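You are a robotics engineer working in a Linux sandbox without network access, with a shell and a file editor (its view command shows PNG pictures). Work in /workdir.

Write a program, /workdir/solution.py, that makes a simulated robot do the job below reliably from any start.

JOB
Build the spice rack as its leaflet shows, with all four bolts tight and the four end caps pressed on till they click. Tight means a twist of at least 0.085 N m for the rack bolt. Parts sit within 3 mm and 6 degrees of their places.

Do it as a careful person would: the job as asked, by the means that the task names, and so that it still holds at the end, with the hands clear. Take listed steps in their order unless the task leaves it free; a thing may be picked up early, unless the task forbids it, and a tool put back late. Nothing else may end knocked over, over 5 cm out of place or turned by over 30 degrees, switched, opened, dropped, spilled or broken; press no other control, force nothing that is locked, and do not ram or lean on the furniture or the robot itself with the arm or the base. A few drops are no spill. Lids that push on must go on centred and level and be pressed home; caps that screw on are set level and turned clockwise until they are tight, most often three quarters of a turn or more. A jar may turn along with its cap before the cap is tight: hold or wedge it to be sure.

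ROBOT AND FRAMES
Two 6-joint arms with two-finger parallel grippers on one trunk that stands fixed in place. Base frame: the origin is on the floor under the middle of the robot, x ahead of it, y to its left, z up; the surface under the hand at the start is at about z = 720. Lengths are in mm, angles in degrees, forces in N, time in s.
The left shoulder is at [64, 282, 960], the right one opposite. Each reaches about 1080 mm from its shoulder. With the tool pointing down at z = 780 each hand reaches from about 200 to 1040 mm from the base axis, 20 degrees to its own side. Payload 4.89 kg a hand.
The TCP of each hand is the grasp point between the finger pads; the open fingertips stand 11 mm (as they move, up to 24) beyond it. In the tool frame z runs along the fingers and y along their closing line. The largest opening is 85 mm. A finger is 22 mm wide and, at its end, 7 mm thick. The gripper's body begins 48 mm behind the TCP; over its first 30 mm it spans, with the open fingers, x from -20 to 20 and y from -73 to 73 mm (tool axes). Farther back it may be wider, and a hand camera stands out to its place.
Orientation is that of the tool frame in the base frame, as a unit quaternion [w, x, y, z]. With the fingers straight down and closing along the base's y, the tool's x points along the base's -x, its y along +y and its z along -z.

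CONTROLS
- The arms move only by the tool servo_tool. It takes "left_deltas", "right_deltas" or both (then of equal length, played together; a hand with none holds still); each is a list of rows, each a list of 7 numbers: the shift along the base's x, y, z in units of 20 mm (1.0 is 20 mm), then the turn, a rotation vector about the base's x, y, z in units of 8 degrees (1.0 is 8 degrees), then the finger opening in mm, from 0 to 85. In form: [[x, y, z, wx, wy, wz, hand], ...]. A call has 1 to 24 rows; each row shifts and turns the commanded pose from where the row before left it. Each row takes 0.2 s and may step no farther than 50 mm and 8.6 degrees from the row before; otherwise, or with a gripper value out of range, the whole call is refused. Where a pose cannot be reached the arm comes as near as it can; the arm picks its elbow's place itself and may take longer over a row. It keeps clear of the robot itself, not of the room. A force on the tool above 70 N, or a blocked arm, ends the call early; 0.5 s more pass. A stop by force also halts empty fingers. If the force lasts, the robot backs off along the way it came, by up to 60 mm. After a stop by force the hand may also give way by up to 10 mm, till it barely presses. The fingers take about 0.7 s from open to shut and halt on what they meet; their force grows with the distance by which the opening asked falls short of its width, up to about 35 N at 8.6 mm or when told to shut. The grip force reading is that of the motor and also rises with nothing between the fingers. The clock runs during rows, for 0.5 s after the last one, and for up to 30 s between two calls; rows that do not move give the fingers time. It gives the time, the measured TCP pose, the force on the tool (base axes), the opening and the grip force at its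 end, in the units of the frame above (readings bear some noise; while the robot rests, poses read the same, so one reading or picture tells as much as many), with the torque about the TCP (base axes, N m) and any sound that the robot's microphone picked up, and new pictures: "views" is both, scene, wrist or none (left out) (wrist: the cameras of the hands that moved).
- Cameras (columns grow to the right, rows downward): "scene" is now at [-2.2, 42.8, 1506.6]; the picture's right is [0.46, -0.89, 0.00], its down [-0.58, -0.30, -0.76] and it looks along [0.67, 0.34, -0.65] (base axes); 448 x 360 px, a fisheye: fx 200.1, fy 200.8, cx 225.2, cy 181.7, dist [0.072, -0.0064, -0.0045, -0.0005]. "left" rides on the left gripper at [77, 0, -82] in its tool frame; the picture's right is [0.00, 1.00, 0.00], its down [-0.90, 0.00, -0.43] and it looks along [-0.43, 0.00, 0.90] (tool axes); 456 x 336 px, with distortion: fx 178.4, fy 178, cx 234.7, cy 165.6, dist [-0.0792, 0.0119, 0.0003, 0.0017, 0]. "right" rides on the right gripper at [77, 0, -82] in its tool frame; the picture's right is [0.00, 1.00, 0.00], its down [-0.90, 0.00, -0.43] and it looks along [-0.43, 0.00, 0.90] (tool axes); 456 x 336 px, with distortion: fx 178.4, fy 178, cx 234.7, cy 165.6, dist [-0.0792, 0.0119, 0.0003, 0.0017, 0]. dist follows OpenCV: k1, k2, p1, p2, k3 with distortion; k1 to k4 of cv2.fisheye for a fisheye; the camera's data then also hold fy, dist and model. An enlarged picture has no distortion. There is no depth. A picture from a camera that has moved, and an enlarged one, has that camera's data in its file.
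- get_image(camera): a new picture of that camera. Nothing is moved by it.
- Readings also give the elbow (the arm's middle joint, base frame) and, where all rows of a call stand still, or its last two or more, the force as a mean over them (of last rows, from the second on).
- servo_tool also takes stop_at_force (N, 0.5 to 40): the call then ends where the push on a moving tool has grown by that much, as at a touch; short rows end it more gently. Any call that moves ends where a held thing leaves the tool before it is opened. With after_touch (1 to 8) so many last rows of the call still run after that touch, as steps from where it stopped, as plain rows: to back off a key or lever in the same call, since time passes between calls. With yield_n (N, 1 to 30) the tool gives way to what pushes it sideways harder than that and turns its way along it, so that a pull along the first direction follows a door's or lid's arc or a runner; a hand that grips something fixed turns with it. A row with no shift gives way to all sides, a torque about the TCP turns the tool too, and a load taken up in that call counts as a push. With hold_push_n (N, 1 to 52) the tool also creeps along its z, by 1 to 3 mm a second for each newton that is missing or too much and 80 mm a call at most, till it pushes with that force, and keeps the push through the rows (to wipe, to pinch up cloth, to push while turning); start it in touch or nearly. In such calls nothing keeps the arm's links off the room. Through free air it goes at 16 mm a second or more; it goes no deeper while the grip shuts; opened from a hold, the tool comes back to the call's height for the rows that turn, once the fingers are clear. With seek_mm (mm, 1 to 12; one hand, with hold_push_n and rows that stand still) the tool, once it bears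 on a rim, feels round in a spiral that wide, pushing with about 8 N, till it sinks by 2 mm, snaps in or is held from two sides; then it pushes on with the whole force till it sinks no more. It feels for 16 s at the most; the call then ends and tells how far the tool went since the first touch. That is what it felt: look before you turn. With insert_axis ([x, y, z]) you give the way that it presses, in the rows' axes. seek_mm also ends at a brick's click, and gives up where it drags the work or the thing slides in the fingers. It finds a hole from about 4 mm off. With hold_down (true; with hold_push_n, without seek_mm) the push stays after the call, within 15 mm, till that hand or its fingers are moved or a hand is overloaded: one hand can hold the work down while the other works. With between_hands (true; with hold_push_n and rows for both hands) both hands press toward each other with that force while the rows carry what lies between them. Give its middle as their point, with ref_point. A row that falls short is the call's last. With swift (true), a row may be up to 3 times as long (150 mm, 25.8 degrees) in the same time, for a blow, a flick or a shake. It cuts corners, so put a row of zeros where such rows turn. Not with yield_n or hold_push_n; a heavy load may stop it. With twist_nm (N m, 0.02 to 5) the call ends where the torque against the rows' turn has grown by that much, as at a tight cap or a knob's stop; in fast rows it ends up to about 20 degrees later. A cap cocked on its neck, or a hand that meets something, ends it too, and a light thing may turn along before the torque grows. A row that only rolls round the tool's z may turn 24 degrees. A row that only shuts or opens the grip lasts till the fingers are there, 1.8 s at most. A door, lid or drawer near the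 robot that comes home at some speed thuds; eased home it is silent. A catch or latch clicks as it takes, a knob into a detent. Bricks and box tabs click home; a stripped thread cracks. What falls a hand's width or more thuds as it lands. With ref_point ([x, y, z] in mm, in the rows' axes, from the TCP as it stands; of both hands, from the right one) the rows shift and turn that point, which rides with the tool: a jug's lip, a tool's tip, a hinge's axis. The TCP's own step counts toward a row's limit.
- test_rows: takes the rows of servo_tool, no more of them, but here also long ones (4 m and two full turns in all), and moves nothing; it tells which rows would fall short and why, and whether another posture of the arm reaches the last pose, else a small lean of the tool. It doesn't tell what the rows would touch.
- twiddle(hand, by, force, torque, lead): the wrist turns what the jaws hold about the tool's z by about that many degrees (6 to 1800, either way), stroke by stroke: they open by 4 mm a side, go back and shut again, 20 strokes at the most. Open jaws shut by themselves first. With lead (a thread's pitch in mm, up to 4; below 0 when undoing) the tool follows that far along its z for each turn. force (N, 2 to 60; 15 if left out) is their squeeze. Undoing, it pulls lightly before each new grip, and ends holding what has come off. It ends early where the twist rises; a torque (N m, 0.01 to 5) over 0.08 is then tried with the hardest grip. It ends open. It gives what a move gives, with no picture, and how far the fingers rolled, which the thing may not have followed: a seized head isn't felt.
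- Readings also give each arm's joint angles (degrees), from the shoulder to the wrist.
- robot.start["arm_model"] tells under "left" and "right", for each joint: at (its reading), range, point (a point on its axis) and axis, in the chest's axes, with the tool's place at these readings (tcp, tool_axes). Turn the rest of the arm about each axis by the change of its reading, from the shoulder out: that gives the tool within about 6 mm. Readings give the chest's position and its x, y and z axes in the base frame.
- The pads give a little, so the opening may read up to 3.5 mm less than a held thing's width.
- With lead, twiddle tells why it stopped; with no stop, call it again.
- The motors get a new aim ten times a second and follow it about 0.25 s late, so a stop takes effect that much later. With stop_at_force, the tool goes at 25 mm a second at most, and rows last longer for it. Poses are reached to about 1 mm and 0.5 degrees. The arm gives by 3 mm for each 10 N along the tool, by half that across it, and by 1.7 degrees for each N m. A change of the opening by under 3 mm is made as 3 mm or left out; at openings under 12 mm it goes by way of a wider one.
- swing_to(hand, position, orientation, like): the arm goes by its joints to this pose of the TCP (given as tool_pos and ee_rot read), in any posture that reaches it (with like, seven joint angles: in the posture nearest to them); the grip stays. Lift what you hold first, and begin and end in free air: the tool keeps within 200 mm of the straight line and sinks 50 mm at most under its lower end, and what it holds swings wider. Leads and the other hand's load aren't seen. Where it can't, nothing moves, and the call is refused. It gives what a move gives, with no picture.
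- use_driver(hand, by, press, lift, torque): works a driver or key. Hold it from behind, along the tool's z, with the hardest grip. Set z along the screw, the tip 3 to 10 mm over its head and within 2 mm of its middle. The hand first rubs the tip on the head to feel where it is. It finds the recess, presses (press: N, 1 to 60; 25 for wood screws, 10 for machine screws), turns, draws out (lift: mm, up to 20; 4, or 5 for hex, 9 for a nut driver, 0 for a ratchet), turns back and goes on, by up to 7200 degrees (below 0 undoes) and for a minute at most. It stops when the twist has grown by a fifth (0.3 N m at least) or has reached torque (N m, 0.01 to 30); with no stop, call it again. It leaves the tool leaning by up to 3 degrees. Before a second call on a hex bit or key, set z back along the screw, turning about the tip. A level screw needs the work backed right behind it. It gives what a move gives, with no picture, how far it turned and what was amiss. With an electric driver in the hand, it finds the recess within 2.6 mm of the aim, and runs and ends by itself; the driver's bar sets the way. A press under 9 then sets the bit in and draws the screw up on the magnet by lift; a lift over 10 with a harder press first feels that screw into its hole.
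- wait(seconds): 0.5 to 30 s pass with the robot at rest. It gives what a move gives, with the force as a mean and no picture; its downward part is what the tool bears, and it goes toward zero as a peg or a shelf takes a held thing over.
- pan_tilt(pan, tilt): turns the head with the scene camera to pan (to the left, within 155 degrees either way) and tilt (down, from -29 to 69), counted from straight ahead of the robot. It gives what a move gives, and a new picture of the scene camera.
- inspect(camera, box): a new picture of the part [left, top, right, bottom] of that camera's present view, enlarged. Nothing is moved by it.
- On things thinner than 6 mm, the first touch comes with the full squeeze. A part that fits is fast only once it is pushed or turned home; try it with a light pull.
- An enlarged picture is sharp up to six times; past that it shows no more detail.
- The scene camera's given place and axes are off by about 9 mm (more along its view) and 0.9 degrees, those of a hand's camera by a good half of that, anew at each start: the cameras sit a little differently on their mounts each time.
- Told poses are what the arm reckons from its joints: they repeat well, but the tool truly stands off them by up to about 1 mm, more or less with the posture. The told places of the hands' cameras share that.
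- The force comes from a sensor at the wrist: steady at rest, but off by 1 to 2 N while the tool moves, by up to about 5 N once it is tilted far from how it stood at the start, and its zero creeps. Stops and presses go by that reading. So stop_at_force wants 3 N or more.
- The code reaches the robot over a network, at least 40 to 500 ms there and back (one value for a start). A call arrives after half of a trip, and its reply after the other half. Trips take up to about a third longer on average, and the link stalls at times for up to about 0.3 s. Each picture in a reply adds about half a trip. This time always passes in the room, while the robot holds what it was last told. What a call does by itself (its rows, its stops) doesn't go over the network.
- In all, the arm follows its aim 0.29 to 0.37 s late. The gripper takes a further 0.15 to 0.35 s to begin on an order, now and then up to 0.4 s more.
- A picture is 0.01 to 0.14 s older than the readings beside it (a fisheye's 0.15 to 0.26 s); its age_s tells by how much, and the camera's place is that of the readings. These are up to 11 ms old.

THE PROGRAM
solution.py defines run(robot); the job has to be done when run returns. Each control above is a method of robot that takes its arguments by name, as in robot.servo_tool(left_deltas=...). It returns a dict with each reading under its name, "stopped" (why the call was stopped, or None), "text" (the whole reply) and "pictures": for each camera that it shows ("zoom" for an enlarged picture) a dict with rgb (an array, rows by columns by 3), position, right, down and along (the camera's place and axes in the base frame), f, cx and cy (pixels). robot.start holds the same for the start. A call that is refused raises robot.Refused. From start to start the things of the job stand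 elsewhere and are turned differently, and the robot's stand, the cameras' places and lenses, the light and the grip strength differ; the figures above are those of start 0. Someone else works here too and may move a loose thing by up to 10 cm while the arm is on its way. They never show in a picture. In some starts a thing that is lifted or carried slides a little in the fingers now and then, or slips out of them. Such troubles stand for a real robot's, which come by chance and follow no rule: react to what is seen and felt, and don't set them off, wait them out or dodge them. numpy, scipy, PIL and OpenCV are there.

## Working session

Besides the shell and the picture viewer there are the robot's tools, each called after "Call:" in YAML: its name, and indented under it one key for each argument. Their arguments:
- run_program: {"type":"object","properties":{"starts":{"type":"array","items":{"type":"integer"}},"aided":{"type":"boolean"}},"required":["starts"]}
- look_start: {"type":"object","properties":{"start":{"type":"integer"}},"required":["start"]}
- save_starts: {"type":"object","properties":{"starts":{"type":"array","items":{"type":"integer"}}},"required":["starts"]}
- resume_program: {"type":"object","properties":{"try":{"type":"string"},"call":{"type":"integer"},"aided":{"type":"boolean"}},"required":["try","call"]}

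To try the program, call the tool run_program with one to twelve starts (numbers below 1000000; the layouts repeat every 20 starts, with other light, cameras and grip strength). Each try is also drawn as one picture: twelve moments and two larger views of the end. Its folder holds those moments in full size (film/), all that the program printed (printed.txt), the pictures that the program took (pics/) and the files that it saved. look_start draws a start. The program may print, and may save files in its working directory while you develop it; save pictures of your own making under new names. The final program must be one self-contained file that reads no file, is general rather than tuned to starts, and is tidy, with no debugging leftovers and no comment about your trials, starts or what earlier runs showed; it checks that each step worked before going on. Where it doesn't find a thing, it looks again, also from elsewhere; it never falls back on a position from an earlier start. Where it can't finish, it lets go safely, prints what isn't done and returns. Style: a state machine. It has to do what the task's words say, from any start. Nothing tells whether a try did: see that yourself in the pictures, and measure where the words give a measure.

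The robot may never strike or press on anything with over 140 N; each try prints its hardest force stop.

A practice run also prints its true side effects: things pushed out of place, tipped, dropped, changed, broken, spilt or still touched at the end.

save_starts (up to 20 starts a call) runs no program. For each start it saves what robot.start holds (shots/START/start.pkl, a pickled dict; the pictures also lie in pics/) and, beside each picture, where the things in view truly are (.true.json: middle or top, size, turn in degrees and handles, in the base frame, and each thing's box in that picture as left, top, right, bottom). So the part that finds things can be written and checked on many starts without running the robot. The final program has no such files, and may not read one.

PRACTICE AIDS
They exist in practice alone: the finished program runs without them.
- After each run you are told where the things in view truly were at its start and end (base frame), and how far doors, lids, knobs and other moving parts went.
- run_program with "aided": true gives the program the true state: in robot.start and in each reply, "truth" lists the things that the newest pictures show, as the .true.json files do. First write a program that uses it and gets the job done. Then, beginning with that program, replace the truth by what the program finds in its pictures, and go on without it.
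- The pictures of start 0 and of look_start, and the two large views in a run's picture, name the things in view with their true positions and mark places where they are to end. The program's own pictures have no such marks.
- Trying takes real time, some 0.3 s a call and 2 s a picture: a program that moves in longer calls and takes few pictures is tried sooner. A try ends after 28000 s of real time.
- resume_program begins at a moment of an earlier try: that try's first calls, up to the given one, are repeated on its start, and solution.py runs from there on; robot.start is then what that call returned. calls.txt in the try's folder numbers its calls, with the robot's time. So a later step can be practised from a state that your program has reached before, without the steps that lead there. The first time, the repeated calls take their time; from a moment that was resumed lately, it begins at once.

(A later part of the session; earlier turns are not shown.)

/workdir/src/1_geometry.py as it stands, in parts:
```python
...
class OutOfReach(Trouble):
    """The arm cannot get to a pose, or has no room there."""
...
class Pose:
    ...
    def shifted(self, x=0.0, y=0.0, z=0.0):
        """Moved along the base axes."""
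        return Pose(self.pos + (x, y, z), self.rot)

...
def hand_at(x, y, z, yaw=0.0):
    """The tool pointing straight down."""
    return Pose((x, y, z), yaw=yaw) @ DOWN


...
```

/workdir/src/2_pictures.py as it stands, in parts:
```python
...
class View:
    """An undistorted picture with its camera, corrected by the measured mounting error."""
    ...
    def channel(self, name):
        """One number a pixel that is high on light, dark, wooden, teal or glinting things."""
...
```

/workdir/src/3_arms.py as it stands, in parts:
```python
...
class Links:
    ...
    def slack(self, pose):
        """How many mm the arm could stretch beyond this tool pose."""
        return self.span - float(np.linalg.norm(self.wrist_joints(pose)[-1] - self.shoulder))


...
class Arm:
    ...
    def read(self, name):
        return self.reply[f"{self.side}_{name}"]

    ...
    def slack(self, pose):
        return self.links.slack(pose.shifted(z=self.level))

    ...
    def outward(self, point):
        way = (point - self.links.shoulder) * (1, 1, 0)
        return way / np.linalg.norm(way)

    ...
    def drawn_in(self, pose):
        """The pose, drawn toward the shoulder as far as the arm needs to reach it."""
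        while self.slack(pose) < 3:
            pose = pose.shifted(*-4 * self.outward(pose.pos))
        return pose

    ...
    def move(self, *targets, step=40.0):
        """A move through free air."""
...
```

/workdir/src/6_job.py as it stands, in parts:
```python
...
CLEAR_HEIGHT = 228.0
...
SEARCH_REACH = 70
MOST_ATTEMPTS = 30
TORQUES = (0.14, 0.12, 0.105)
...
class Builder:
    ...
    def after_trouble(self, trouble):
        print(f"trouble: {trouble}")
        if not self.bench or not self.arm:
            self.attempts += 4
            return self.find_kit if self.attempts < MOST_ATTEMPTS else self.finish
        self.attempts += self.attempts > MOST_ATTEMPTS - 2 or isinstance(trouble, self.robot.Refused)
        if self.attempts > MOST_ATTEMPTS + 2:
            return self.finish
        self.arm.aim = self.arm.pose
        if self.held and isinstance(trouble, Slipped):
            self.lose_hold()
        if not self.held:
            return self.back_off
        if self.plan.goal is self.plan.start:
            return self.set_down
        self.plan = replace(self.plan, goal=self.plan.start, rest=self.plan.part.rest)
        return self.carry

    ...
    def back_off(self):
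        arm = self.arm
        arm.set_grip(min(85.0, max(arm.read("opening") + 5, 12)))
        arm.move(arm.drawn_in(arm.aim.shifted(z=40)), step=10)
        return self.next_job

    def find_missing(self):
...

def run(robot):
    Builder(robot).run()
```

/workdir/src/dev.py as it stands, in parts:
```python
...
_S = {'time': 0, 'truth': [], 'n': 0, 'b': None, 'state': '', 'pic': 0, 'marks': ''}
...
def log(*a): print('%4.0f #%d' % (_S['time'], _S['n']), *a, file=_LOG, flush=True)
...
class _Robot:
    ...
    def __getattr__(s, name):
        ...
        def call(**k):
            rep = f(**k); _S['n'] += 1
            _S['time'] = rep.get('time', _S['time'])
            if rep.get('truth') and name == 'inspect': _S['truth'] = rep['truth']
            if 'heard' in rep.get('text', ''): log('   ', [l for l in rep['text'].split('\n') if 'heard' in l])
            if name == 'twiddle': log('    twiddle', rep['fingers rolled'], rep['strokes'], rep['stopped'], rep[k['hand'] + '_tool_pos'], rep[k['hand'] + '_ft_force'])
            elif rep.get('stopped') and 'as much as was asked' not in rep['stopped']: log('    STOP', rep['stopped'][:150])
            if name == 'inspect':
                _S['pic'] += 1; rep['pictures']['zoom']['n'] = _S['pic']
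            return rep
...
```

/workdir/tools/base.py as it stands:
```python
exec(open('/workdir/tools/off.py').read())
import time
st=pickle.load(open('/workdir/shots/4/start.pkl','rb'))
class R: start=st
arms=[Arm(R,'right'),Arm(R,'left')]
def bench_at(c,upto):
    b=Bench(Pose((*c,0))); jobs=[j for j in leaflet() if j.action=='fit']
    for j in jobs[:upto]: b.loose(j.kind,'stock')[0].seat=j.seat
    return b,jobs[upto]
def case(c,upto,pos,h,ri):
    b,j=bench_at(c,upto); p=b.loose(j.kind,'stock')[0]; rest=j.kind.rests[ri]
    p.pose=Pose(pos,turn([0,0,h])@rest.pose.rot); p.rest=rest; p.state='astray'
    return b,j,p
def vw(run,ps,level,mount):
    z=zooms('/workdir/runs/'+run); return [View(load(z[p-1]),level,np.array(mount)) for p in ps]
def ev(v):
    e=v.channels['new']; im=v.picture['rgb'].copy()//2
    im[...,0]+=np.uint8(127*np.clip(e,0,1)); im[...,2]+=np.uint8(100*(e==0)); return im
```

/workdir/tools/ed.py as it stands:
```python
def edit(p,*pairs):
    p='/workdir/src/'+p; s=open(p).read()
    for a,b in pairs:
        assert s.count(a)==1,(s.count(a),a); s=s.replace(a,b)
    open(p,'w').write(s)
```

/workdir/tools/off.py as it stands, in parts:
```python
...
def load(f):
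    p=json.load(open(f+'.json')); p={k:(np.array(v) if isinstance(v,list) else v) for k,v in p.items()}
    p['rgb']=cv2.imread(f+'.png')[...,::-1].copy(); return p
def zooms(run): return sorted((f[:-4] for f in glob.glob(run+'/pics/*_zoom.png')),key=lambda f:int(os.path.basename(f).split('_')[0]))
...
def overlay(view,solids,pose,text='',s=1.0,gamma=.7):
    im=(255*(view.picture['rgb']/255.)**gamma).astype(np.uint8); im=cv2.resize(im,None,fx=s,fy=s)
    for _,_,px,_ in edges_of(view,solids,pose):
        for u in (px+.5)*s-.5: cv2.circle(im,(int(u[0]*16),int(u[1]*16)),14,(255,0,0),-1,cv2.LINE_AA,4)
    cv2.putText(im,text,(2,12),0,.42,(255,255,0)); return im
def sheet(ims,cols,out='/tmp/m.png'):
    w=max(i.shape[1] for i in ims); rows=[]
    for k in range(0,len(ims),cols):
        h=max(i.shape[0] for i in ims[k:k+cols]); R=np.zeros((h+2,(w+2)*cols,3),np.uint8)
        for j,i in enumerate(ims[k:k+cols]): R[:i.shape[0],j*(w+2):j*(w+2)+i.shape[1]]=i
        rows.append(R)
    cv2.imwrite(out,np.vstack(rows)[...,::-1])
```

```bash
cd /workdir && for s in 28 39; do echo "== $s"; awk '/DROP/{f=1} f' runs/031_start$s/log.txt | grep -v "pattern\|measure\|settled\|JOB\|find_missing\| rack " | cut -c1-190 | uniq -f2 | head -60; done; ls -la runs/031_start22/.link | head; ls runs/031_start22/.link | wc -l
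```

```text
== 28
 388 #191 DROP bolt row 5 of 21 [ 524.29 -212.96  240.52]
 390 #192 TROUBLE in carry dropped on purpose
 390 #192     at [ 549.5 -142.5  240.3] h-175.76 from [ 499.45 -285.31   22.  ] to [677.12 214.63 144.6 ]
 414 #206   examine p57 False {0: '0.22/0.20', 1: '1.07/0.56', 2: '0.96/0.53'} [ 499.45 -285.31   22.  ] cpu 15
 437 #216   examine p62 False {0: '0.23/0.19', 1: '1.03/0.51', 2: '1.01/0.54'} [ 499.45 -285.31    6.  ] cpu 21
 446 #218   examine p63 False {} [ 548.07 -229.43   12.2 ] cpu 21
 450 #220   examine p64 False {} [ 485.17 -238.31   12.2 ] cpu 23
 455 #222   examine p65 False {} [ 509.33 -240.92   12.2 ] cpu 24
 462 #226   examine p67 False {} [ 547.37 -161.44   12.2 ] cpu 26
 476 #234   examine p71 False {0: '0.45/0.34', 1: '1.27/0.77', 2: '1.34/0.85'} [ 547.53 -117.82   12.2 ] cpu 30
 489 #240   examine p74 False {1: '0.90/0.58', 2: '0.69/0.43'} [ 598.93 -119.45   12.2 ] cpu 35
 505 #248   examine p78 False {0: '0.27/0.23', 1: '0.96/0.59', 2: '0.65/0.40'} [ 522.93 -120.45   12.2 ] cpu 41
 518 #252   examine p80 False {0: '0.47/0.33', 1: '1.22/0.62', 2: '1.01/0.65'} [ 511.53 -164.05   12.2 ] cpu 43
 535 #260   examine p84 True {0: '0.40/0.24', 1: '1.20/0.71', 2: '1.08/0.64'} [ 509.62 -212.42   12.91] h-7.69 rest 1 tilt 77.0 T-d [ 1.3  4.2 -2. ] yaw 153.0 tilt 131 cpu 49
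 545 #262   plan right o17 c43 y60 t0 s432 y68 t0 s362 rest 1 [508.91 -78.41   6.2 ] h-0.03 cpu 51
 557 #267 TROUBLE in pick the fingers did not get hold of the bolt
 582 #281   examine p91 True {1: '1.18/0.71', 0: '0.88/0.46', 2: '1.03/0.62'} [ 510.43 -212.39   13.37] h-3.31 rest 1 tilt 77.0 T-d [ 1.1  4.1 -2.5] yaw 153.0 tilt 131 cpu 56
 592 #283   plan right o17 c43 y60 t0 s432 y63 t0 s362 rest 1 [508.91 -78.41   6.2 ] h-0.03 cpu 58
 600 #286 TROUBLE in pick the fingers did not get hold of the bolt
 626 #300   examine p98 True {1: '1.25/0.70', 0: '0.90/0.46', 2: '1.14/0.67'} [ 509.62 -212.57   13.34] h-7.42 rest 1 tilt 77.0 T-d [ 1.3  4.4 -2.4] yaw 153.0 tilt 131 cpu 64
 636 #302   plan right o14 c47 y75 t0 s427 y82 t0 s356 rest 1 [508.91 -78.41   6.2 ] h-0.03 cpu 65
 659 #312     feel True gap 6.9 o 4.7 F [0.2, 0.0, 0.0] T [-0.04, 0.02, 0.02]
 669 #318     feel True gap 6.9 o 4.7 F [-0.2, -0.2, 0.3] T [0.03, -0.02, 0.03]
 680 #325     feel True gap 6.7 o 4.7 F [-0.2, 0.2, 0.0] T [-0.04, -0.03, 0.03]
 687 #329     feel True gap 5.9 o 4.7 F [0.3, -0.2, 0.5] T [0.01, 0.05, 0.03]
 692 #332     feel True gap 8.1 o 4.7 F [0.2, 0.2, 0.1] T [-0.04, 0.04, 0.03]
 701 #337     feel True gap 6.4 o 4.7 F [0.0, 0.0, 0.2] T [0.0, 0.04, 0.03]
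 712 #344     feel True gap 6.5 o 4.7 F [0.1, 0.0, 0.2] T [-0.02, 0.08, 0.03]
 714 #345 TROUBLE in insert the bolt does not go into its place
 723 #349     feel True gap -0.3 o 4.7 F [0.0, 0.3, 0.4] T [-0.05, -0.01, 0.03]
 749 #363   examine p105 True {1: '1.18/0.68', 0: '0.86/0.46', 2: '1.03/0.64'} [ 510.23 -212.64   13.5 ] h-7.31 rest 1 tilt 77.0 T-d [ 1.7  4.4 -2.6] yaw 149.0 tilt 130 cpu 71
 760 #365   plan right o17 c43 y60 t0 s431 y67 t0 s362 rest 1 [508.91 -78.41   6.2 ] h-0.03 cpu 72
 771 #370 TROUBLE in pick the fingers did not get hold of the bolt
 796 #384   examine p112 True {1: '1.17/0.70', 0: '0.88/0.46', 2: '1.02/0.63'} [ 510.02 -212.83   10.56] h-8.54 rest 1 tilt 77.0 T-d [1.8 4.6 0.4] yaw 149.0 tilt 130 cpu 78
 813 #390   plan right o18 c0 y-0 t3 s451 y15 t3 s33 cpu 79
 829 #397   hold p116 [ 0.48  0.   -0.  ] share 0.79 raw [ 0.48  0.   -0.  ] T-d [ 0.3 -0.2  0.4] yaw -75.0 tilt 1
 840 #403     feel True gap -0.2 o 8.6 F [-0.1, 0.2, 0.6] T [-0.02, -0.02, 0.04]
 854 #413   plan right o18 c0 y-0 t0 s403 y0 t0 s46 cpu 79
 869 #419     ['heard: thud']
 869 #419 DROP bolt row 9 of 20 [602.24 -54.29 239.7 ]
 871 #420 TROUBLE in carry dropped on purpose
 871 #420     at [613.3  22.5 239.8] h-179.77 from [ 569.34 -285.2    22.  ] to [639.98 214.81 144.6 ]
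 892 #432   examine p125 False {0: '0.25/0.21', 1: '1.04/0.51', 2: '0.96/0.52'} [ 569.34 -285.2    22.  ] cpu 85
 916 #442   examine p130 False {0: '0.25/0.23', 1: '1.00/0.50', 2: '0.96/0.52'} [ 569.34 -285.2     6.  ] cpu 91
 936 #450   examine p134 False {0: '0.23/0.20', 1: '1.00/0.49', 2: '0.97/0.51'} [ 534.34 -285.2     6.  ] cpu 97
 956 #458   examine p138 False {0: '0.24/0.18', 1: '1.02/0.56', 2: '1.00/0.56'} [ 499.34 -285.2     6.  ] cpu 102
 965 #460   examine p139 False {} [ 594.95 -230.32   12.2 ] cpu 104
 982 #470   examine p144 True {0: '0.37/0.25', 1: '1.29/0.63', 2: '1.05/0.58'} [632.28   0.59  30.36] h146.01 rest 1 tilt 77.0 T-d [-114.7 -193.7  -19.4] yaw 149.0 tilt 130 cpu 109
 982 #470   drag
 982 #470 TROUBLE in drag no bolt can be taken
1010 #472   drag
1010 #472 TROUBLE in drag no bolt can be taken
1043 #474   drag
1043 #474 TROUBLE in drag no bolt can be taken
1115 #482   plan right o18 c0 y-0 t0 s369 y0 t0 s46 cpu 236
1131 #489   hold p148 [-0.14 -0.   -0.  ] share 0.84 raw [-0.14 -0.   -0.  ] T-d [ 0.8  0.2 -0.2] yaw -90.0 tilt 1
1138 #493     feel True gap 0.1 o 8.6 F [0.6, -0.1, 0.9] T [0.02, -0.01, 0.02]
1143 #497   drag
1143 #497 TROUBLE in drag no bolt can be taken
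1177 #499   drag
== 39
 381 #196 DROP bolt row 7 of 21 [ 650.67 -242.36  240.8 ]
 383 #197 TROUBLE in carry dropped on purpose
 383 #197     at [ 676.1 -170.6  240. ] h179.99 from [ 600.38 -385.19   22.  ] to [779.06 114.72 144.6 ]
 406 #211   examine p57 False {0: '0.16/0.13', 1: '1.00/0.54', 2: '0.90/0.50'} [ 600.38 -385.19   22.  ] cpu 15
 428 #221   examine p62 False {0: '0.14/0.11', 1: '0.95/0.50', 2: '0.91/0.53'} [ 600.38 -385.19    6.  ] cpu 20
 436 #223   examine p63 False {} [ 646.39 -329.47   12.2 ] cpu 20
 440 #225   examine p64 False {} [ 641.51 -439.8    12.2 ] cpu 20
 443 #227   examine p65 False {} [ 678.51 -439.8    12.2 ] cpu 20
 446 #229   examine p66 False {} [ 610.38 -325.19   12.  ] cpu 20
 452 #233   examine p68 False {} [ 729.02 -107.56    6.  ] cpu 22
 465 #241   examine p72 False {0: '0.30/0.22', 1: '1.28/0.78', 2: '1.31/0.83'} [ 655.14 -221.93   12.2 ] cpu 26
 480 #249   examine p76 False {0: '0.28/0.21', 1: '1.19/0.62', 2: '0.96/0.54'} [ 732.68 -129.72   12.2 ] cpu 32
 498 #257   examine p80 False {0: '0.26/0.21', 1: '0.90/0.55', 2: '0.58/0.41'} [ 619.3  -223.55   12.2 ] cpu 38
 515 #265   examine p84 False {1: '0.87/0.55', 2: '0.75/0.46'} [ 694.3  -222.55   12.2 ] cpu 44
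 530 #271   examine p87 False {0: '0.20/0.18', 1: '0.89/0.54', 2: '0.67/0.47'} [ 694.74 -222.57   12.2 ] cpu 48
 551 #281   examine p92 True {0: '0.31/0.19', 1: '1.19/0.93', 2: '0.93/0.63'} [ 570.25 -273.57    6.2 ] h-129.64 rest 1 tilt 77.0 T-d [-0.6  0.9 -0.3] yaw -142.0 tilt 77 cpu 53
 559 #283   plan right o20 c0 y140 t52 s457 y0 t25 s506 rest 0 [ 600.38 -385.19   28.5 ] h0.07 cpu 54
 597 #299     feel True gap -1.1 o 9.5 F [0.1, -0.8, 0.5] T [0.09, 0.02, 0.07]
 612 #307   plan right o18 c0 y0 t6 s415 y-0 t6 s32 cpu 54
 629 #315   hold p97 [0.55 0.   0.  ] share 0.73 raw [0.55 0.   0.  ] T-d [-0.9  0.   1. ] yaw 31.0 tilt 2
 635 #318     feel True gap 0.1 o 8.5 F [0.1, -0.5, 1.0] T [0.04, 0.0, 0.02]
 648 #328   plan right o18 c0 y0 t0 s352 y0 t0 s38 cpu 55
 663 #336 DROP bolt row 1 of 20 [ 635.91 -384.95  170.27]
 666 #337 TROUBLE in carry dropped on purpose
 666 #337     at [ 635.9 -385.4  240. ] h-179.89 from [ 635.66 -385.14   22.  ] to [742.89 114.93 144.6 ]
 688 #351   examine p107 True {0: '0.70/0.60', 2: '1.01/0.59', 1: '1.55/0.92'} [ 622.77 -390.59   20.09] h-63.30 rest 1 tilt 77.0 T-d [-1.2  0.9  0.8] yaw -145.0 tilt 65 cpu 60
 698 #353   plan right o20 c46 y-15 t0 s358 y48 t0 s227 rest 1 [ 759.68 -387.96    6.2 ] h0.07 cpu 62
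 721 #364     feel True gap 0.4 o 10.0 F [-0.2, 0.1, 0.5] T [-0.02, 0.0, 0.0]
 745 #378   examine p114 True {1: '1.17/0.87', 2: '0.87/0.60'} [ 754.78 -388.86    6.2 ] h-35.80 rest 1 tilt 77.0 T-d [-0.6  0.1 -0.3] yaw -77.0 tilt 77 cpu 67
 754 #380   plan right o20 c0 y-126 t52 s333 y0 t25 s469 rest 0 [ 635.66 -385.14   28.5 ] h0.07 cpu 68
 789 #395     feel True gap -0.8 o 9.2 F [-0.2, -0.1, 1.4] T [0.03, 0.02, 0.04]
 803 #403   plan right o18 c0 y0 t0 s352 y-0 t0 s38 cpu 68
 818 #409   hold p119 [0.13 0.   0.  ] share 0.71 raw [0.13 0.   0.  ] T-d [-0.2  0.1  1.2] yaw 25.0 tilt 1
 822 #411     feel True gap -0.1 o 8.8 F [-0.1, 0.1, 1.7] T [0.0, -0.02, 0.02]
 835 #421   plan right o18 c0 y0 t0 s317 y-0 t0 s138 cpu 69
 851 #428     ['heard: thud']
 851 #428 DROP bolt row 9 of 14 [ 763.52 -187.53  239.7 ]
 853 #429 TROUBLE in carry dropped on purpose
 853 #429     at [ 779.  -155.3  217.1] h180.00 from [ 670.46 -385.19   22.  ] to [ 779.22 -154.7   144.6 ]
 865 #439   examine p127 False {1: '0.75/0.42', 2: '0.88/0.52'} [ 779.22 -154.7   144.6 ] cpu 74
 880 #447   examine p131 True {0: '0.51/0.35', 1: '1.47/0.98', 2: '1.16/0.83'} [ 766.97 -198.16    6.2 ] h5.28 rest 1 tilt 77.0 T-d [-0.2 -0.1 -0.3] yaw -134.0 tilt 77 cpu 77
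 912 #453   plan right o18 c0 y0 t0 s281 y0 t0 s138 cpu 95
 928 #461   hold p135 [-0.09 -0.    0.  ] share 0.52 raw [-0.09 -0.    0.  ] T-d [-0.5 -0.2  0.8] yaw -90.0 tilt 1
 932 #463     feel True gap 0.0 o 8.5 F [-0.4, 0.3, 1.2] T [-0.02, 0.0, 0.01]
 936 #467   drag
 936 #467 TROUBLE in drag no bolt can be taken
 957 #469   drag
 957 #469 TROUBLE in drag no bolt can be taken
 977 #471   drag
 977 #471 TROUBLE in drag no bolt can be taken
 997 #473   drag
 997 #473 TROUBLE in drag no bolt can be taken
1018 #475   drag
1018 #475 TROUBLE in drag no bolt can be taken
1039 #477   drag
1039 #477 TROUBLE in drag no bolt can be taken
1060 #479   drag
1060 #479 TROUBLE in drag no bolt can be taken
1080 #481   drag
1080 #481 TROUBLE in drag no bolt can be taken
total 6440
drwxr-xr-x 2 agent agent 36864 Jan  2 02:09 .
drwxr-xr-x 4 agent agent  4096 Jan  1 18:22 ..
-rw-r--r-- 1 agent agent  5248 Jan  1  1970 answer0
-rw-r--r-- 1 agent agent  3795 Jan  1  1970 answer1
-rw-r--r-- 1 agent agent  2441 Jan  1  1970 answer10
-rw-r--r-- 1 agent agent  2441 Jan  1  1970 answer100
-rw-r--r-- 1 agent agent  3972 Jan  1  1970 answer101
-rw-r--r-- 1 agent agent  3950 Jan  1  1970 answer102
-rw-r--r-- 1 agent agent  4112 Jan  1  1970 answer103
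1550
```

```bash
cd /workdir && cat > /tmp/a.py <<'E'
exec(open('/workdir/tools/base.py').read())
a=arms[0]
for z in (600,750,800,850,900):
    pose=hand_at(700,-100,z); n=0
    while a.slack(pose)<3 and n<5000: pose=pose.shifted(*-4*a.outward(pose.pos)); n+=1
    print(z,n)
E
timeout 100 python3 /tmp/a.py; python3 -c "
import json;print(open('/workdir/runs/031_start39/.link/answer495','rb').read()[:700])"; grep -n "while " src/[1-6]*.py
```

```text
600 18
750 80
800 5000
850 5000
900 5000
b'{"stopped": null, "text": "time: 1223.7\\nleft_tool_pos: [379.7, 640.6, 1049.7]\\nleft_ee_rot: [0.002, 0.001, 1.0, 0.0]\\nleft_ft_force: [-1.1, 0.5, -0.1]\\nleft_torque: [-0.06, -0.17, 0.01]\\nleft_opening: 23.5\\nleft_grasp_force: 0.2\\nleft_joint angles: [-54.9, -16.5, 0.0, 117.6, 101.3, 89.8, -55.0]\\nleft_elbow: [-4.2, 317.0, 1367.9]\\nright_tool_pos: [314.0, -333.0, 1520.6]\\nright_ee_rot: [0.001, 0.0, 1.0, -0.001]\\nright_ft_force: [0.4, -0.6, 0.6]\\nright_torque: [0.09, 0.08, -0.01]\\nright_opening: 85.2\\nright_grasp_force: 0.1\\nright_joint angles: [-10.9, 4.2, 0.0, 10.7, 15.0, 90.1, -10.9]\\nright_elbow: [92.0, -419.0, 1384.1]\\nright joints allow a turn about the tool\'s z of: [180.0, -160.0]\\nches'
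src/2_pictures.py:201:    while np.prod(2 * (counts := np.ceil(reach / unit / step)) + 1) > 9000:
src/2_pictures.py:203:    while step > 0.03:
src/3_arms.py:105:        while self.slack(pose) < 3:
src/4_kit.py:42:        """The opening that is read at least while the part is held."""
src/6_job.py:30:        while state:
src/6_job.py:464:        while not tight and rolled < 3600:
src/6_job.py:484:        while arm.clicks == clicks and arm.read("ft_force")[2] - zero < 48 and arm.aim.pos[2] > arm.pose.pos[2] - 50:
```

```bash
cd /workdir && cat > tools/raw.py <<'E'
#!/usr/bin/env python3
"""raw.py cols scale run:pic,pic ..."""
exec(open('/workdir/tools/off.py').read())
ims=[]
for a in sys.argv[3:]:
    r,ps=a.split(':'); z=zooms(glob.glob('/workdir/runs/'+r+'*')[0])
    for p in map(int,ps.split(',')): ims.append(overlay(View(load(z[p-1]),735.),[],None,'%s p%d'%(r[-2:],p),float(sys.argv[2])))
sheet(ims,int(sys.argv[1]))
E
python3 tools/raw.py 4 0.6 031_start25:91,92,93,94,78,79,80,81,118,119,120,121 031_start28:81,82,83,84,141,142,143,144 031_start22:226,227,228,130
```

```text
(no output)
```

View /tmp/m.png

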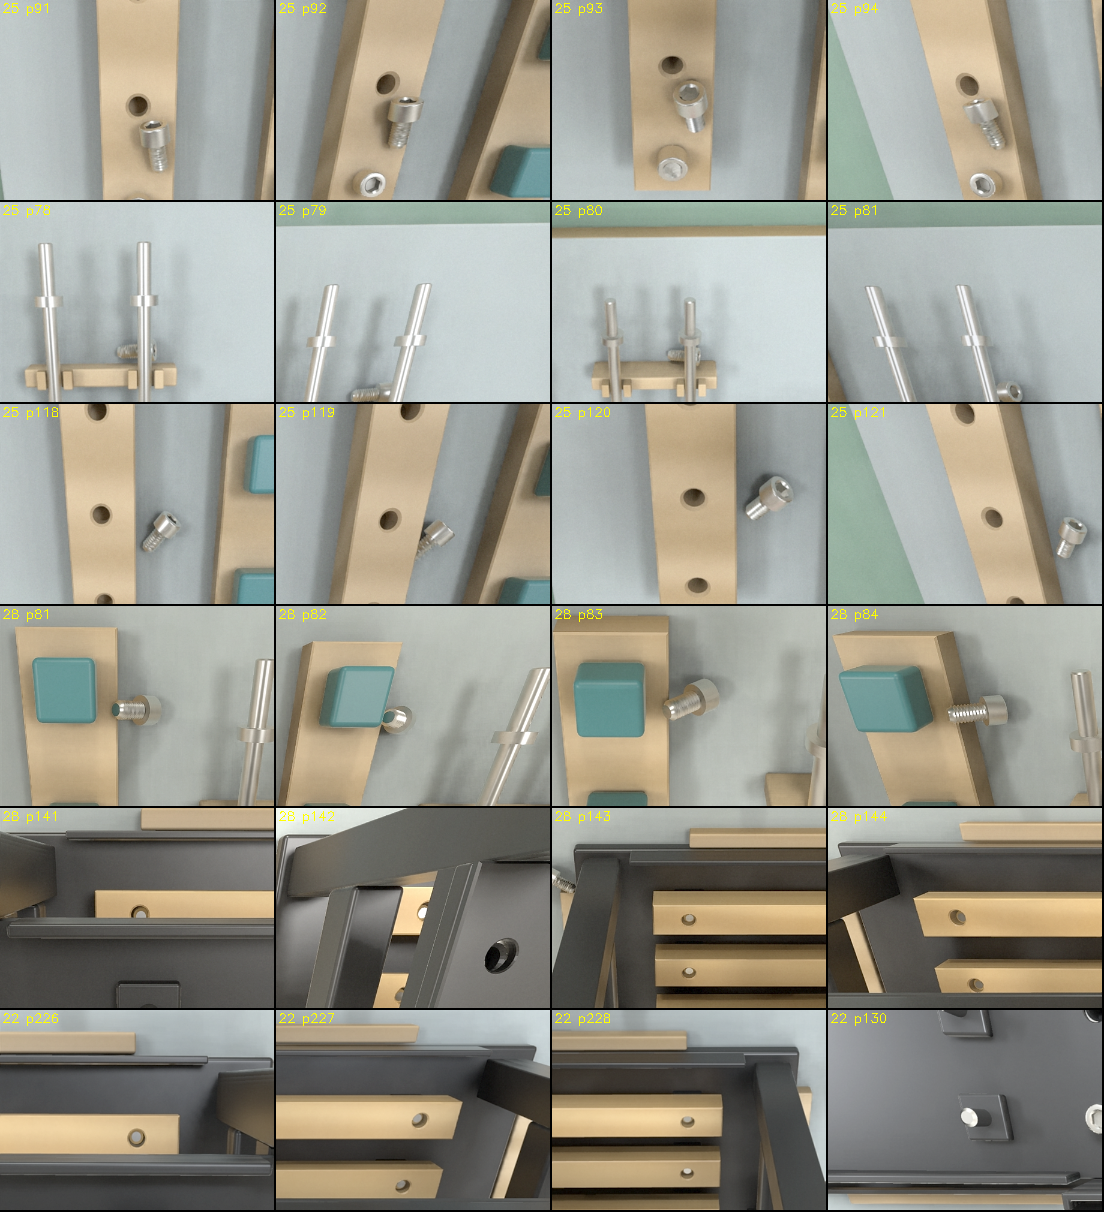

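```bash
cd /workdir && python3 - <<'E'
exec(open('/workdir/tools/ed.py').read())
edit('3_arms.py',('''        while self.slack(pose) < 3:
            pose = pose.shifted(*-4 * self.outward(pose.pos))
        return pose
''','''        for length in range(0, 400, 4):
            nearer = pose.shifted(*-length * self.outward(pose.pos))
            if self.slack(nearer) >= 3:
                return nearer
        raise OutOfReach(f"the {self.side} arm does not reach {np.round(pose.pos)}")
'''))
edit('6_job.py',('MOST_ATTEMPTS = 30','MOST_ATTEMPTS = 40'),
('''        if not self.bench or not self.arm:
            self.attempts += 4
            return self.find_kit if self.attempts < MOST_ATTEMPTS else self.finish
        self.attempts += self.attempts > MOST_ATTEMPTS - 2 or isinstance(trouble, self.robot.Refused)
        if self.attempts > MOST_ATTEMPTS + 2:
            return self.finish
''','''        self.attempts += 1 if self.arm else 10
        if self.attempts > MOST_ATTEMPTS + 4:
            return self.finish
        if not self.arm:
            return self.find_kit
'''),
('''        arm.move(arm.drawn_in(arm.aim.shifted(z=40)), step=10)
        return self.next_job
''','''        if arm.aim.pos[2] < CLEAR_HEIGHT:
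            arm.move(arm.drawn_in(arm.aim.shifted(z=40)), step=10)
        return self.next_job
'''))
edit('dev.py',('''            rep = f(**k); _S['n'] += 1
''','''            _S['cpu'] = _time.process_time()
            rep = f(**k); _S['n'] += 1
'''),
('''def run(robot):
    r = _Robot(robot)
''','''import threading, sys
def _watch(main):
    t0 = _time.time()
    while True:
        _time.sleep(5)
        if _time.process_time() - _S.get('cpu', 0) > 240 or _time.time() - t0 > globals().get('REAL_LIMIT', 6000):
            log('WATCHDOG', ''.join(traceback.format_stack(sys._current_frames()[main])[-6:]))
            pickle.dump(_REC, open('rec.pkl', 'wb')); os._exit(3)
def run(robot):
    threading.Thread(target=_watch, args=(threading.get_ident(),), daemon=True).start()
    r = _Robot(robot)
'''))
E
grep -n "self.attempts" src/6_job.py; grep -h "mount\| board" runs/031_start*/log.txt | cut -c1-150
```

```text
22:        self.attempts = 0    # at the present job
250:        guess, seen, values = frames[(self.attempts - 1) // 2 % 2], [], np.zeros(10)
270:            reach = (44 if self.attempts < 4 else 90, 25, 12)[min(len(seen), 2)]
295:        arm.calibrated, self.attempts = True, 0
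299:        self.attempts += 1
300:        if not self.jobs or self.attempts > MOST_ATTEMPTS:
318:        self.attempts = 0
455:        if self.attempts > 1:
465:            reply = arm.twiddle(by=1800, lead=1.0, torque=TORQUES[min(self.attempts, len(TORQUES)) - 1])
496:        self.attempts += 1 if self.arm else 10
497:        if self.attempts > MOST_ATTEMPTS + 4:
   8 #4 board [765.38 147.99   0.  ] h2.00 0.63
  42 #23   mount left [ -1.4    6.69 -11.8   -0.57   0.38  -0.02] level 735.00 [769.39 127.94   0.  ] h2.00
 300 #155   mount right [ -1.13  -1.45 -11.08  -0.09   0.06  -0.11] level 735.00 [760.08 130.36   0.  ] h0.00
   8 #4 board [731.72  30.31   0.  ] h0.00 0.63
  44 #23   mount left [-0.48 -2.65 -2.26  0.24  0.82  0.35] level 735.40 [760.37  29.43   0.  ] h0.00
 311 #155   mount right [ 0.16 -0.31 -2.73  0.76 -0.49  0.21] level 734.90 [759.89  29.37   0.  ] h-0.01
   9 #4 board [656.29  72.04   0.  ] h-2.00 0.66
  45 #23   mount left [ 5.23  3.93  0.68  0.06 -0.04 -0.17] level 735.60 [646.9   82.43   0.  ] h-2.00
 314 #155   mount right [-1.56 -1.11  0.37 -0.4   0.06 -0.1 ] level 735.10 [658.98  79.8    0.  ] h-0.03
   8 #4 board [755.67 -20.06   0.  ] h2.00 0.65
  44 #23   mount left [-1.24 -0.59 11.5  -0.35  0.34  0.1 ] level 735.00 [771.49 -22.12   0.  ] h2.00
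 307 #158   mount right [ 6.18  6.26 -7.14  0.12  0.    0.17] level 735.40 [759.22 -19.68   0.  ] h0.07
```

```bash
cd /workdir && python3 - <<'E'
exec(open('/workdir/tools/ed.py').read())
edit('6_job.py',('frames[(self.attempts - 1) // 2 % 2]','frames[self.attempts // 4 % 2]'),
('(44 if self.attempts < 4 else 90, 25, 12)','(44 if self.attempts < 7 else 90, 25, 12)'),
('TORQUES[min(self.attempts, len(TORQUES)) - 1]','TORQUES[min(self.attempts // 2, len(TORQUES) - 1)]'))
E
cat > /tmp/ev.py <<'E'
exec(open('/workdir/tools/off.py').read())
def steel(v):
    light,wood,teal=(v.channel(n) for n in ('light','wood','teal'))
    sc=v.f/abs(v.camera.pos[2]-10)   # px per mm
    grey=np.percentile(wood[(light>0.55)&(teal<0.3)] if (light>0.55).any() else wood,10)
    ok=(cv2.GaussianBlur(wood,(0,0),1)<grey+0.19)&(teal<-grey+0.22)
    dark=cv2.morphologyEx(np.uint8(light<0.52),cv2.MORPH_OPEN,np.ones((int(1.5*sc)|1,)*2))>0
    k=int(1.2*sc)|1
    m=cv2.erode(np.float32(ok&~dark),np.ones((k,k)))
    s=1.2*sc
    B=lambda x:cv2.GaussianBlur(x,(0,0),s)
    mean=B(light*m)/(B(m)+1e-3)
    e=np.sqrt(np.maximum(B(m*(light-mean)**2),0))
    return e*m
ims=[]
for a in sys.argv[1:]:
    r,ps=a.split(':'); z=zooms(glob.glob('/workdir/runs/'+r+'*')[0])
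    for p in map(int,ps.split(',')):
        v=View(load(z[p-1]),735.); e=steel(v); im=v.picture['rgb']//2; im[...,0]+=np.uint8(127*np.clip(e/0.04,0,1)); 
        im=cv2.resize(im,None,fx=.6,fy=.6); cv2.putText(im,'%s p%d'%(r[-2:],p),(2,12),0,.42,(255,255,0)); ims.append(im)
sheet(ims,4)
E
python3 /tmp/ev.py 031_start25:58,73,91,92,78,79,118,119 031_start28:58,80,81,82,140,141,143,144 031_start22:88,98,226,130 031_start39:88,128,129,58
```

```text
(no output)
```

View /tmp/m.png

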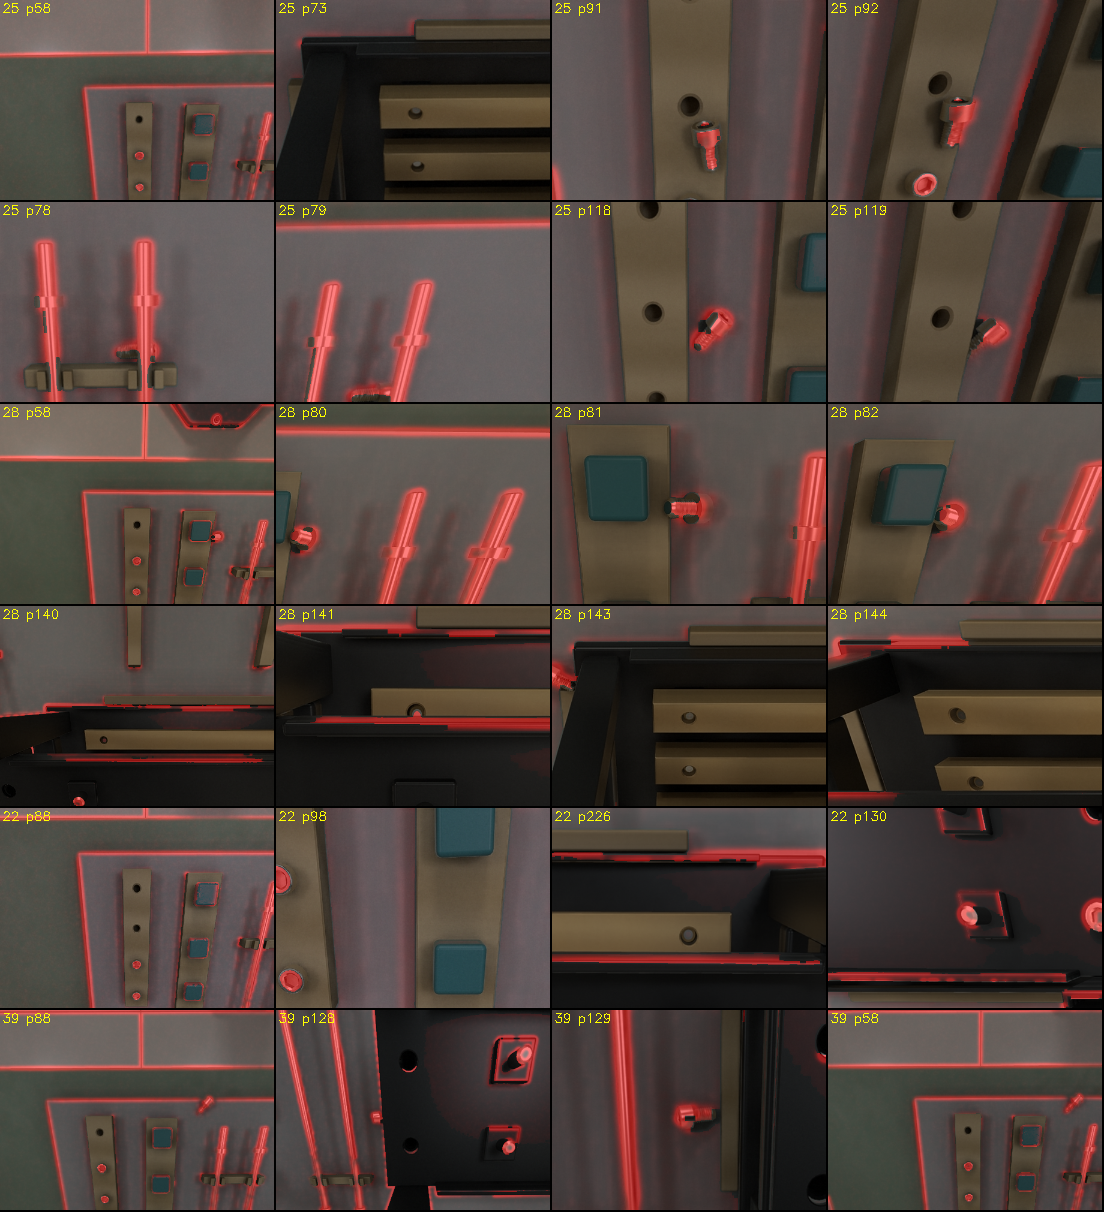

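```bash
cd /workdir && for r in 028_start24 028_start32; do echo == $r; grep "mount" runs/$r/log.txt | cut -c1-130; awk '/JOB fit guard/{f=1} f' runs/$r/log.txt | grep "DROP\|examine\|GAVE\|TROUBLE" | grep -v "on purpose" | cut -c1-175 | head -32; done
```

```text
== 028_start24
  42 #23   mount left [-1.19 -3.52  5.78  0.13  0.69 -0.27] level 735.50 [710.21 -20.49   0.  ] h0.00
 282 #156   mount right [-3.43  4.48 -6.73 -0.    0.12 -0.15] level 735.10 [709.68 -20.62   0.  ] h-0.05
 741 #407 DROP guard rod from 171 [ 690.16 -260.18   19.  ]
 763 #421   examine p132 True {0: '1.43/0.95', 1: '1.47/1.00'} [ 689.16 -259.51   19.04] h0.56 rest 1 tilt 0.1 T-d [-0.2 -0.5 -0. ] yaw 0.0 tilt 9 cpu 64
 847 #466 DROP guard rod from 85 [ 676.37 -219.34   19.  ]
 858 #472   examine p142 False {} [ 676.37 -219.34   19.  ] cpu 66
 888 #484   examine p147 True {0: '1.09/0.73', 1: '1.37/0.91'} [ 677.21 -245.35   18.61] h2.45 rest 1 tilt 0.1 T-d [-0.2 -0.7  0.4] yaw 2.0 tilt 52 cpu 77
 977 #530 DROP end cap from 194 [ 554.92 -322.46   22.  ]
1010 #548   examine p162 False {1: '0.17/0.16', 0: '0.18/0.15'} [ 554.92 -322.46   22.  ] cpu 81
1028 #558   examine p167 True {1: '1.22/0.75', 0: '1.06/0.60'} [ 593.29 -345.75    9.25] h-172.74 rest 2 tilt 90.0 T-d [ 0.5 -0.  -0.2] yaw -172.0 tilt 90 cpu 83
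1085 #591 DROP end cap from 99 [ 651.31 -321.77   22.  ]
1106 #605   examine p180 True {1: '1.86/0.84', 0: '2.18/1.00'} [ 651.87 -321.57   22.  ] h-0.85 rest 0 tilt 0.0 T-d [ 0.1 -0.4  0.3] yaw -91.0 tilt 0 cpu 88
1164 #639 DROP end cap from 148 [ 699.18 -321.38   22.  ]
1179 #649   examine p191 False {1: '0.22/0.20', 0: '0.18/0.12'} [ 699.18 -321.38   22.  ] cpu 93
1194 #659   examine p196 True {1: '1.20/0.77', 0: '1.31/0.82'} [ 741.62 -331.01   11.6 ] h104.89 rest 0 tilt 0.0 T-d [-146.6  -24.     6.7] yaw -172.0 tilt 90 cpu 95
1229 #672   examine p200 True {1: '1.14/0.70', 0: '1.01/0.56'} [ 593.08 -345.67    9.25] h-172.16 rest 2 tilt 90.0 T-d [ 0.6 -0.1 -0.2] yaw -171.0 tilt 90 cpu 103
1263 #684   examine p204 True {1: '1.15/0.73', 0: '1.01/0.57'} [ 593.04 -345.55    9.25] h-172.16 rest 2 tilt 90.0 T-d [ 0.7 -0.2 -0.2] yaw -171.0 tilt 90 cpu 111
1297 #696   examine p208 True {1: '1.11/0.70', 0: '0.98/0.55'} [ 593.05 -345.65    9.25] h-172.98 rest 2 tilt 90.0 T-d [-0.2 -0.1 -0.2] yaw -171.0 tilt 90 cpu 119
1333 #710   examine p212 True {1: '1.16/0.71', 0: '1.01/0.54'} [ 592.85 -345.28    9.25] h-171.13 rest 2 tilt 90.0 T-d [-0.3 -0.5 -0.2] yaw -170.0 tilt 90 cpu 128
1367 #722   examine p216 True {1: '1.15/0.73', 0: '1.02/0.59'} [ 593.21 -344.89    9.25] h-172.06 rest 2 tilt 90.0 T-d [ 0.5  0.1 -0.2] yaw -171.0 tilt 90 cpu 136
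1401 #735   examine p220 True {1: '1.15/0.75', 0: '1.01/0.56'} [ 593.07 -344.99    9.25] h-171.40 rest 2 tilt 90.0 T-d [ 0.5  0.2 -0.2] yaw -171.0 tilt 90 cpu 143
1434 #747   examine p224 True {1: '1.14/0.71', 0: '1.01/0.56'} [ 593.02 -344.93    9.25] h-172.09 rest 2 tilt 90.0 T-d [ 0.7  0.1 -0.2] yaw -171.0 tilt 90 cpu 151
1434 #747 GAVE UP end cap
1468 #759   examine p228 True {1: '1.11/0.72', 0: '0.98/0.56'} [ 593.06 -344.79    9.25] h-172.47 rest 2 tilt 90.0 T-d [-0.3  0.  -0.2] yaw -171.0 tilt 90 cpu 158
1502 #772   examine p232 True {1: '1.17/0.72', 0: '1.04/0.57'} [ 593.02 -344.92    9.25] h-172.12 rest 2 tilt 90.0 T-d [-0.3  0.1 -0.2] yaw -171.0 tilt 90 cpu 165
1535 #784   examine p236 True {1: '1.13/0.71', 0: '1.01/0.55'} [ 592.99 -344.83    9.25] h-172.80 rest 2 tilt 90.0 T-d [-0.2  0.1 -0.2] yaw -172.0 tilt 90 cpu 172
1567 #796   examine p240 True {1: '1.14/0.70', 0: '1.04/0.57'} [ 592.89 -344.92    9.25] h-173.52 rest 2 tilt 90.0 T-d [ 0.1  0.2 -0.2] yaw -172.0 tilt 90 cpu 178
1599 #808   examine p244 True {1: '1.17/0.71', 0: '1.03/0.59'} [ 593.06 -344.59    9.25] h-172.67 rest 2 tilt 90.0 T-d [-0.2 -0.2 -0.2] yaw -171.0 tilt 90 cpu 185
1632 #820   examine p248 True {1: '1.13/0.75', 0: '1.01/0.59'} [ 593.22 -344.67    9.25] h-172.72 rest 2 tilt 90.0 T-d [ 0.6 -0.1 -0.2] yaw -172.0 tilt 90 cpu 193
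1665 #832   examine p252 True {1: '1.17/0.73', 0: '1.04/0.57'} [ 593.12 -344.65    9.25] h-172.72 rest 2 tilt 90.0 T-d [ 0.7 -0.1 -0.2] yaw -172.0 tilt 90 cpu 201
1700 #845   examine p256 True {1: '1.17/0.73', 0: '1.04/0.56'} [ 593.22 -344.54    9.25] h-173.65 rest 2 tilt 90.0 T-d [-0.3 -0.2 -0.2] yaw -172.0 tilt 90 cpu 208
== 028_start32
  42 #23   mount left [ 0.33  3.55 -2.89  0.1   0.1  -0.34] level 735.50 [710.18  29.45   0.  ] h0.00
 344 #170   mount right [-5.25  1.41 -5.06  0.14 -0.1   0.24] level 735.30 [709.96  29.14   0.  ] h-0.04
1266 #663 DROP guard rod from 99 [ 689.78 -211.16   19.  ]
1291 #677   examine p242 True {1: '1.19/0.98', 0: '1.21/0.94'} [ 688.68 -210.29   18.62] h0.11 rest 0 tilt 0.1 T-d [0.3 0.3 0.4] yaw 0.0 tilt 9 cpu 124
1376 #719 DROP guard rod from 96 [ 689.65 -171.12   19.  ]
1388 #725   examine p251 False {} [ 689.65 -171.12   19.  ] cpu 126
1418 #735   examine p255 True {1: '1.05/0.83', 0: '1.17/0.82'} [ 689.04 -185.42    9.56] h8.99 rest 0 tilt 2.8 T-d [-1.   1.4  9.4] yaw 9.0 tilt 99 cpu 135
1498 #772 DROP end cap from 92 [ 554.99 -272.83   22.  ]
1535 #790   examine p269 True {1: '1.72/0.84', 0: '2.03/1.00'} [ 555.32 -272.07   22.  ] h92.34 rest 0 tilt 0.0 T-d [-0.3  0.1  0.3] yaw -88.0 tilt 0 cpu 138
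1567 #804 TROUBLE in carry the part left the fingers
1599 #820   examine p278 True {1: '1.71/0.84', 0: '2.02/1.00'} [ 554.4  -272.78   22.  ] h92.64 rest 0 tilt 0.0 T-d [0.6 0.8 0.3] yaw -87.0 tilt 0 cpu 140
1665 #853 DROP end cap from 154 [ 603.11 -272.83   22.  ]
1697 #869   examine p291 True {1: '1.83/0.84', 0: '2.11/1.00'} [ 602.3  -273.09   22.  ] h0.77 rest 0 tilt 0.0 T-d [-0.3  0.1  0.3] yaw -89.0 tilt 0 cpu 143
1783 #925 TROUBLE in insert the end cap does not go into its place
1876 #984 TROUBLE in insert the end cap does not go into its place
1920 #1005 TROUBLE in insert the right arm did not get to [663. 165. 207.]
2034 #1078 TROUBLE in insert the end cap does not go into its place
2122 #1134 TROUBLE in insert the end cap does not go into its place
2209 #1189 TROUBLE in insert the end cap does not go into its place
2312 #1253 TROUBLE in insert the end cap does not go into its place
2411 #1316 TROUBLE in insert the end cap does not go into its place
2501 #1373 TROUBLE in insert the end cap does not go into its place
2591 #1430 TROUBLE in insert the end cap does not go into its place
2682 #1488 TROUBLE in insert the end cap does not go into its place
2770 #1543 TROUBLE in insert the end cap does not go into its place
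2850 #1594 TROUBLE in insert the end cap does not go into its place
2868 #1603 GAVE UP end cap
2894 #1617 DROP end cap from 98 [ 603.38 -272.83   22.  ]
2918 #1631   examine p423 True {1: '1.34/0.72', 0: '1.36/0.71'} [ 603.97 -273.18   25.07] h87.65 rest 0 tilt 0.0 T-d [0.  0.2 1.2] yaw -91.0 tilt 26 cpu 149
2960 #1653 TROUBLE in check_seat the end cap stands 6 mm over its seat
2971 #1663   examine p432 False {1: '0.95/0.61', 0: '0.94/0.60'} [ 761.32 -103.93  180.9 ] cpu 152
2978 #1667   examine p434 False {} [790.7  -71.43  15.25] cpu 152
2981 #1669   examine p435 False {} [ 828.32 -111.93   17.6 ] cpu 153
2983 #1671   examine p436 False {} [826.32 -72.93  25.  ] cpu 153
```

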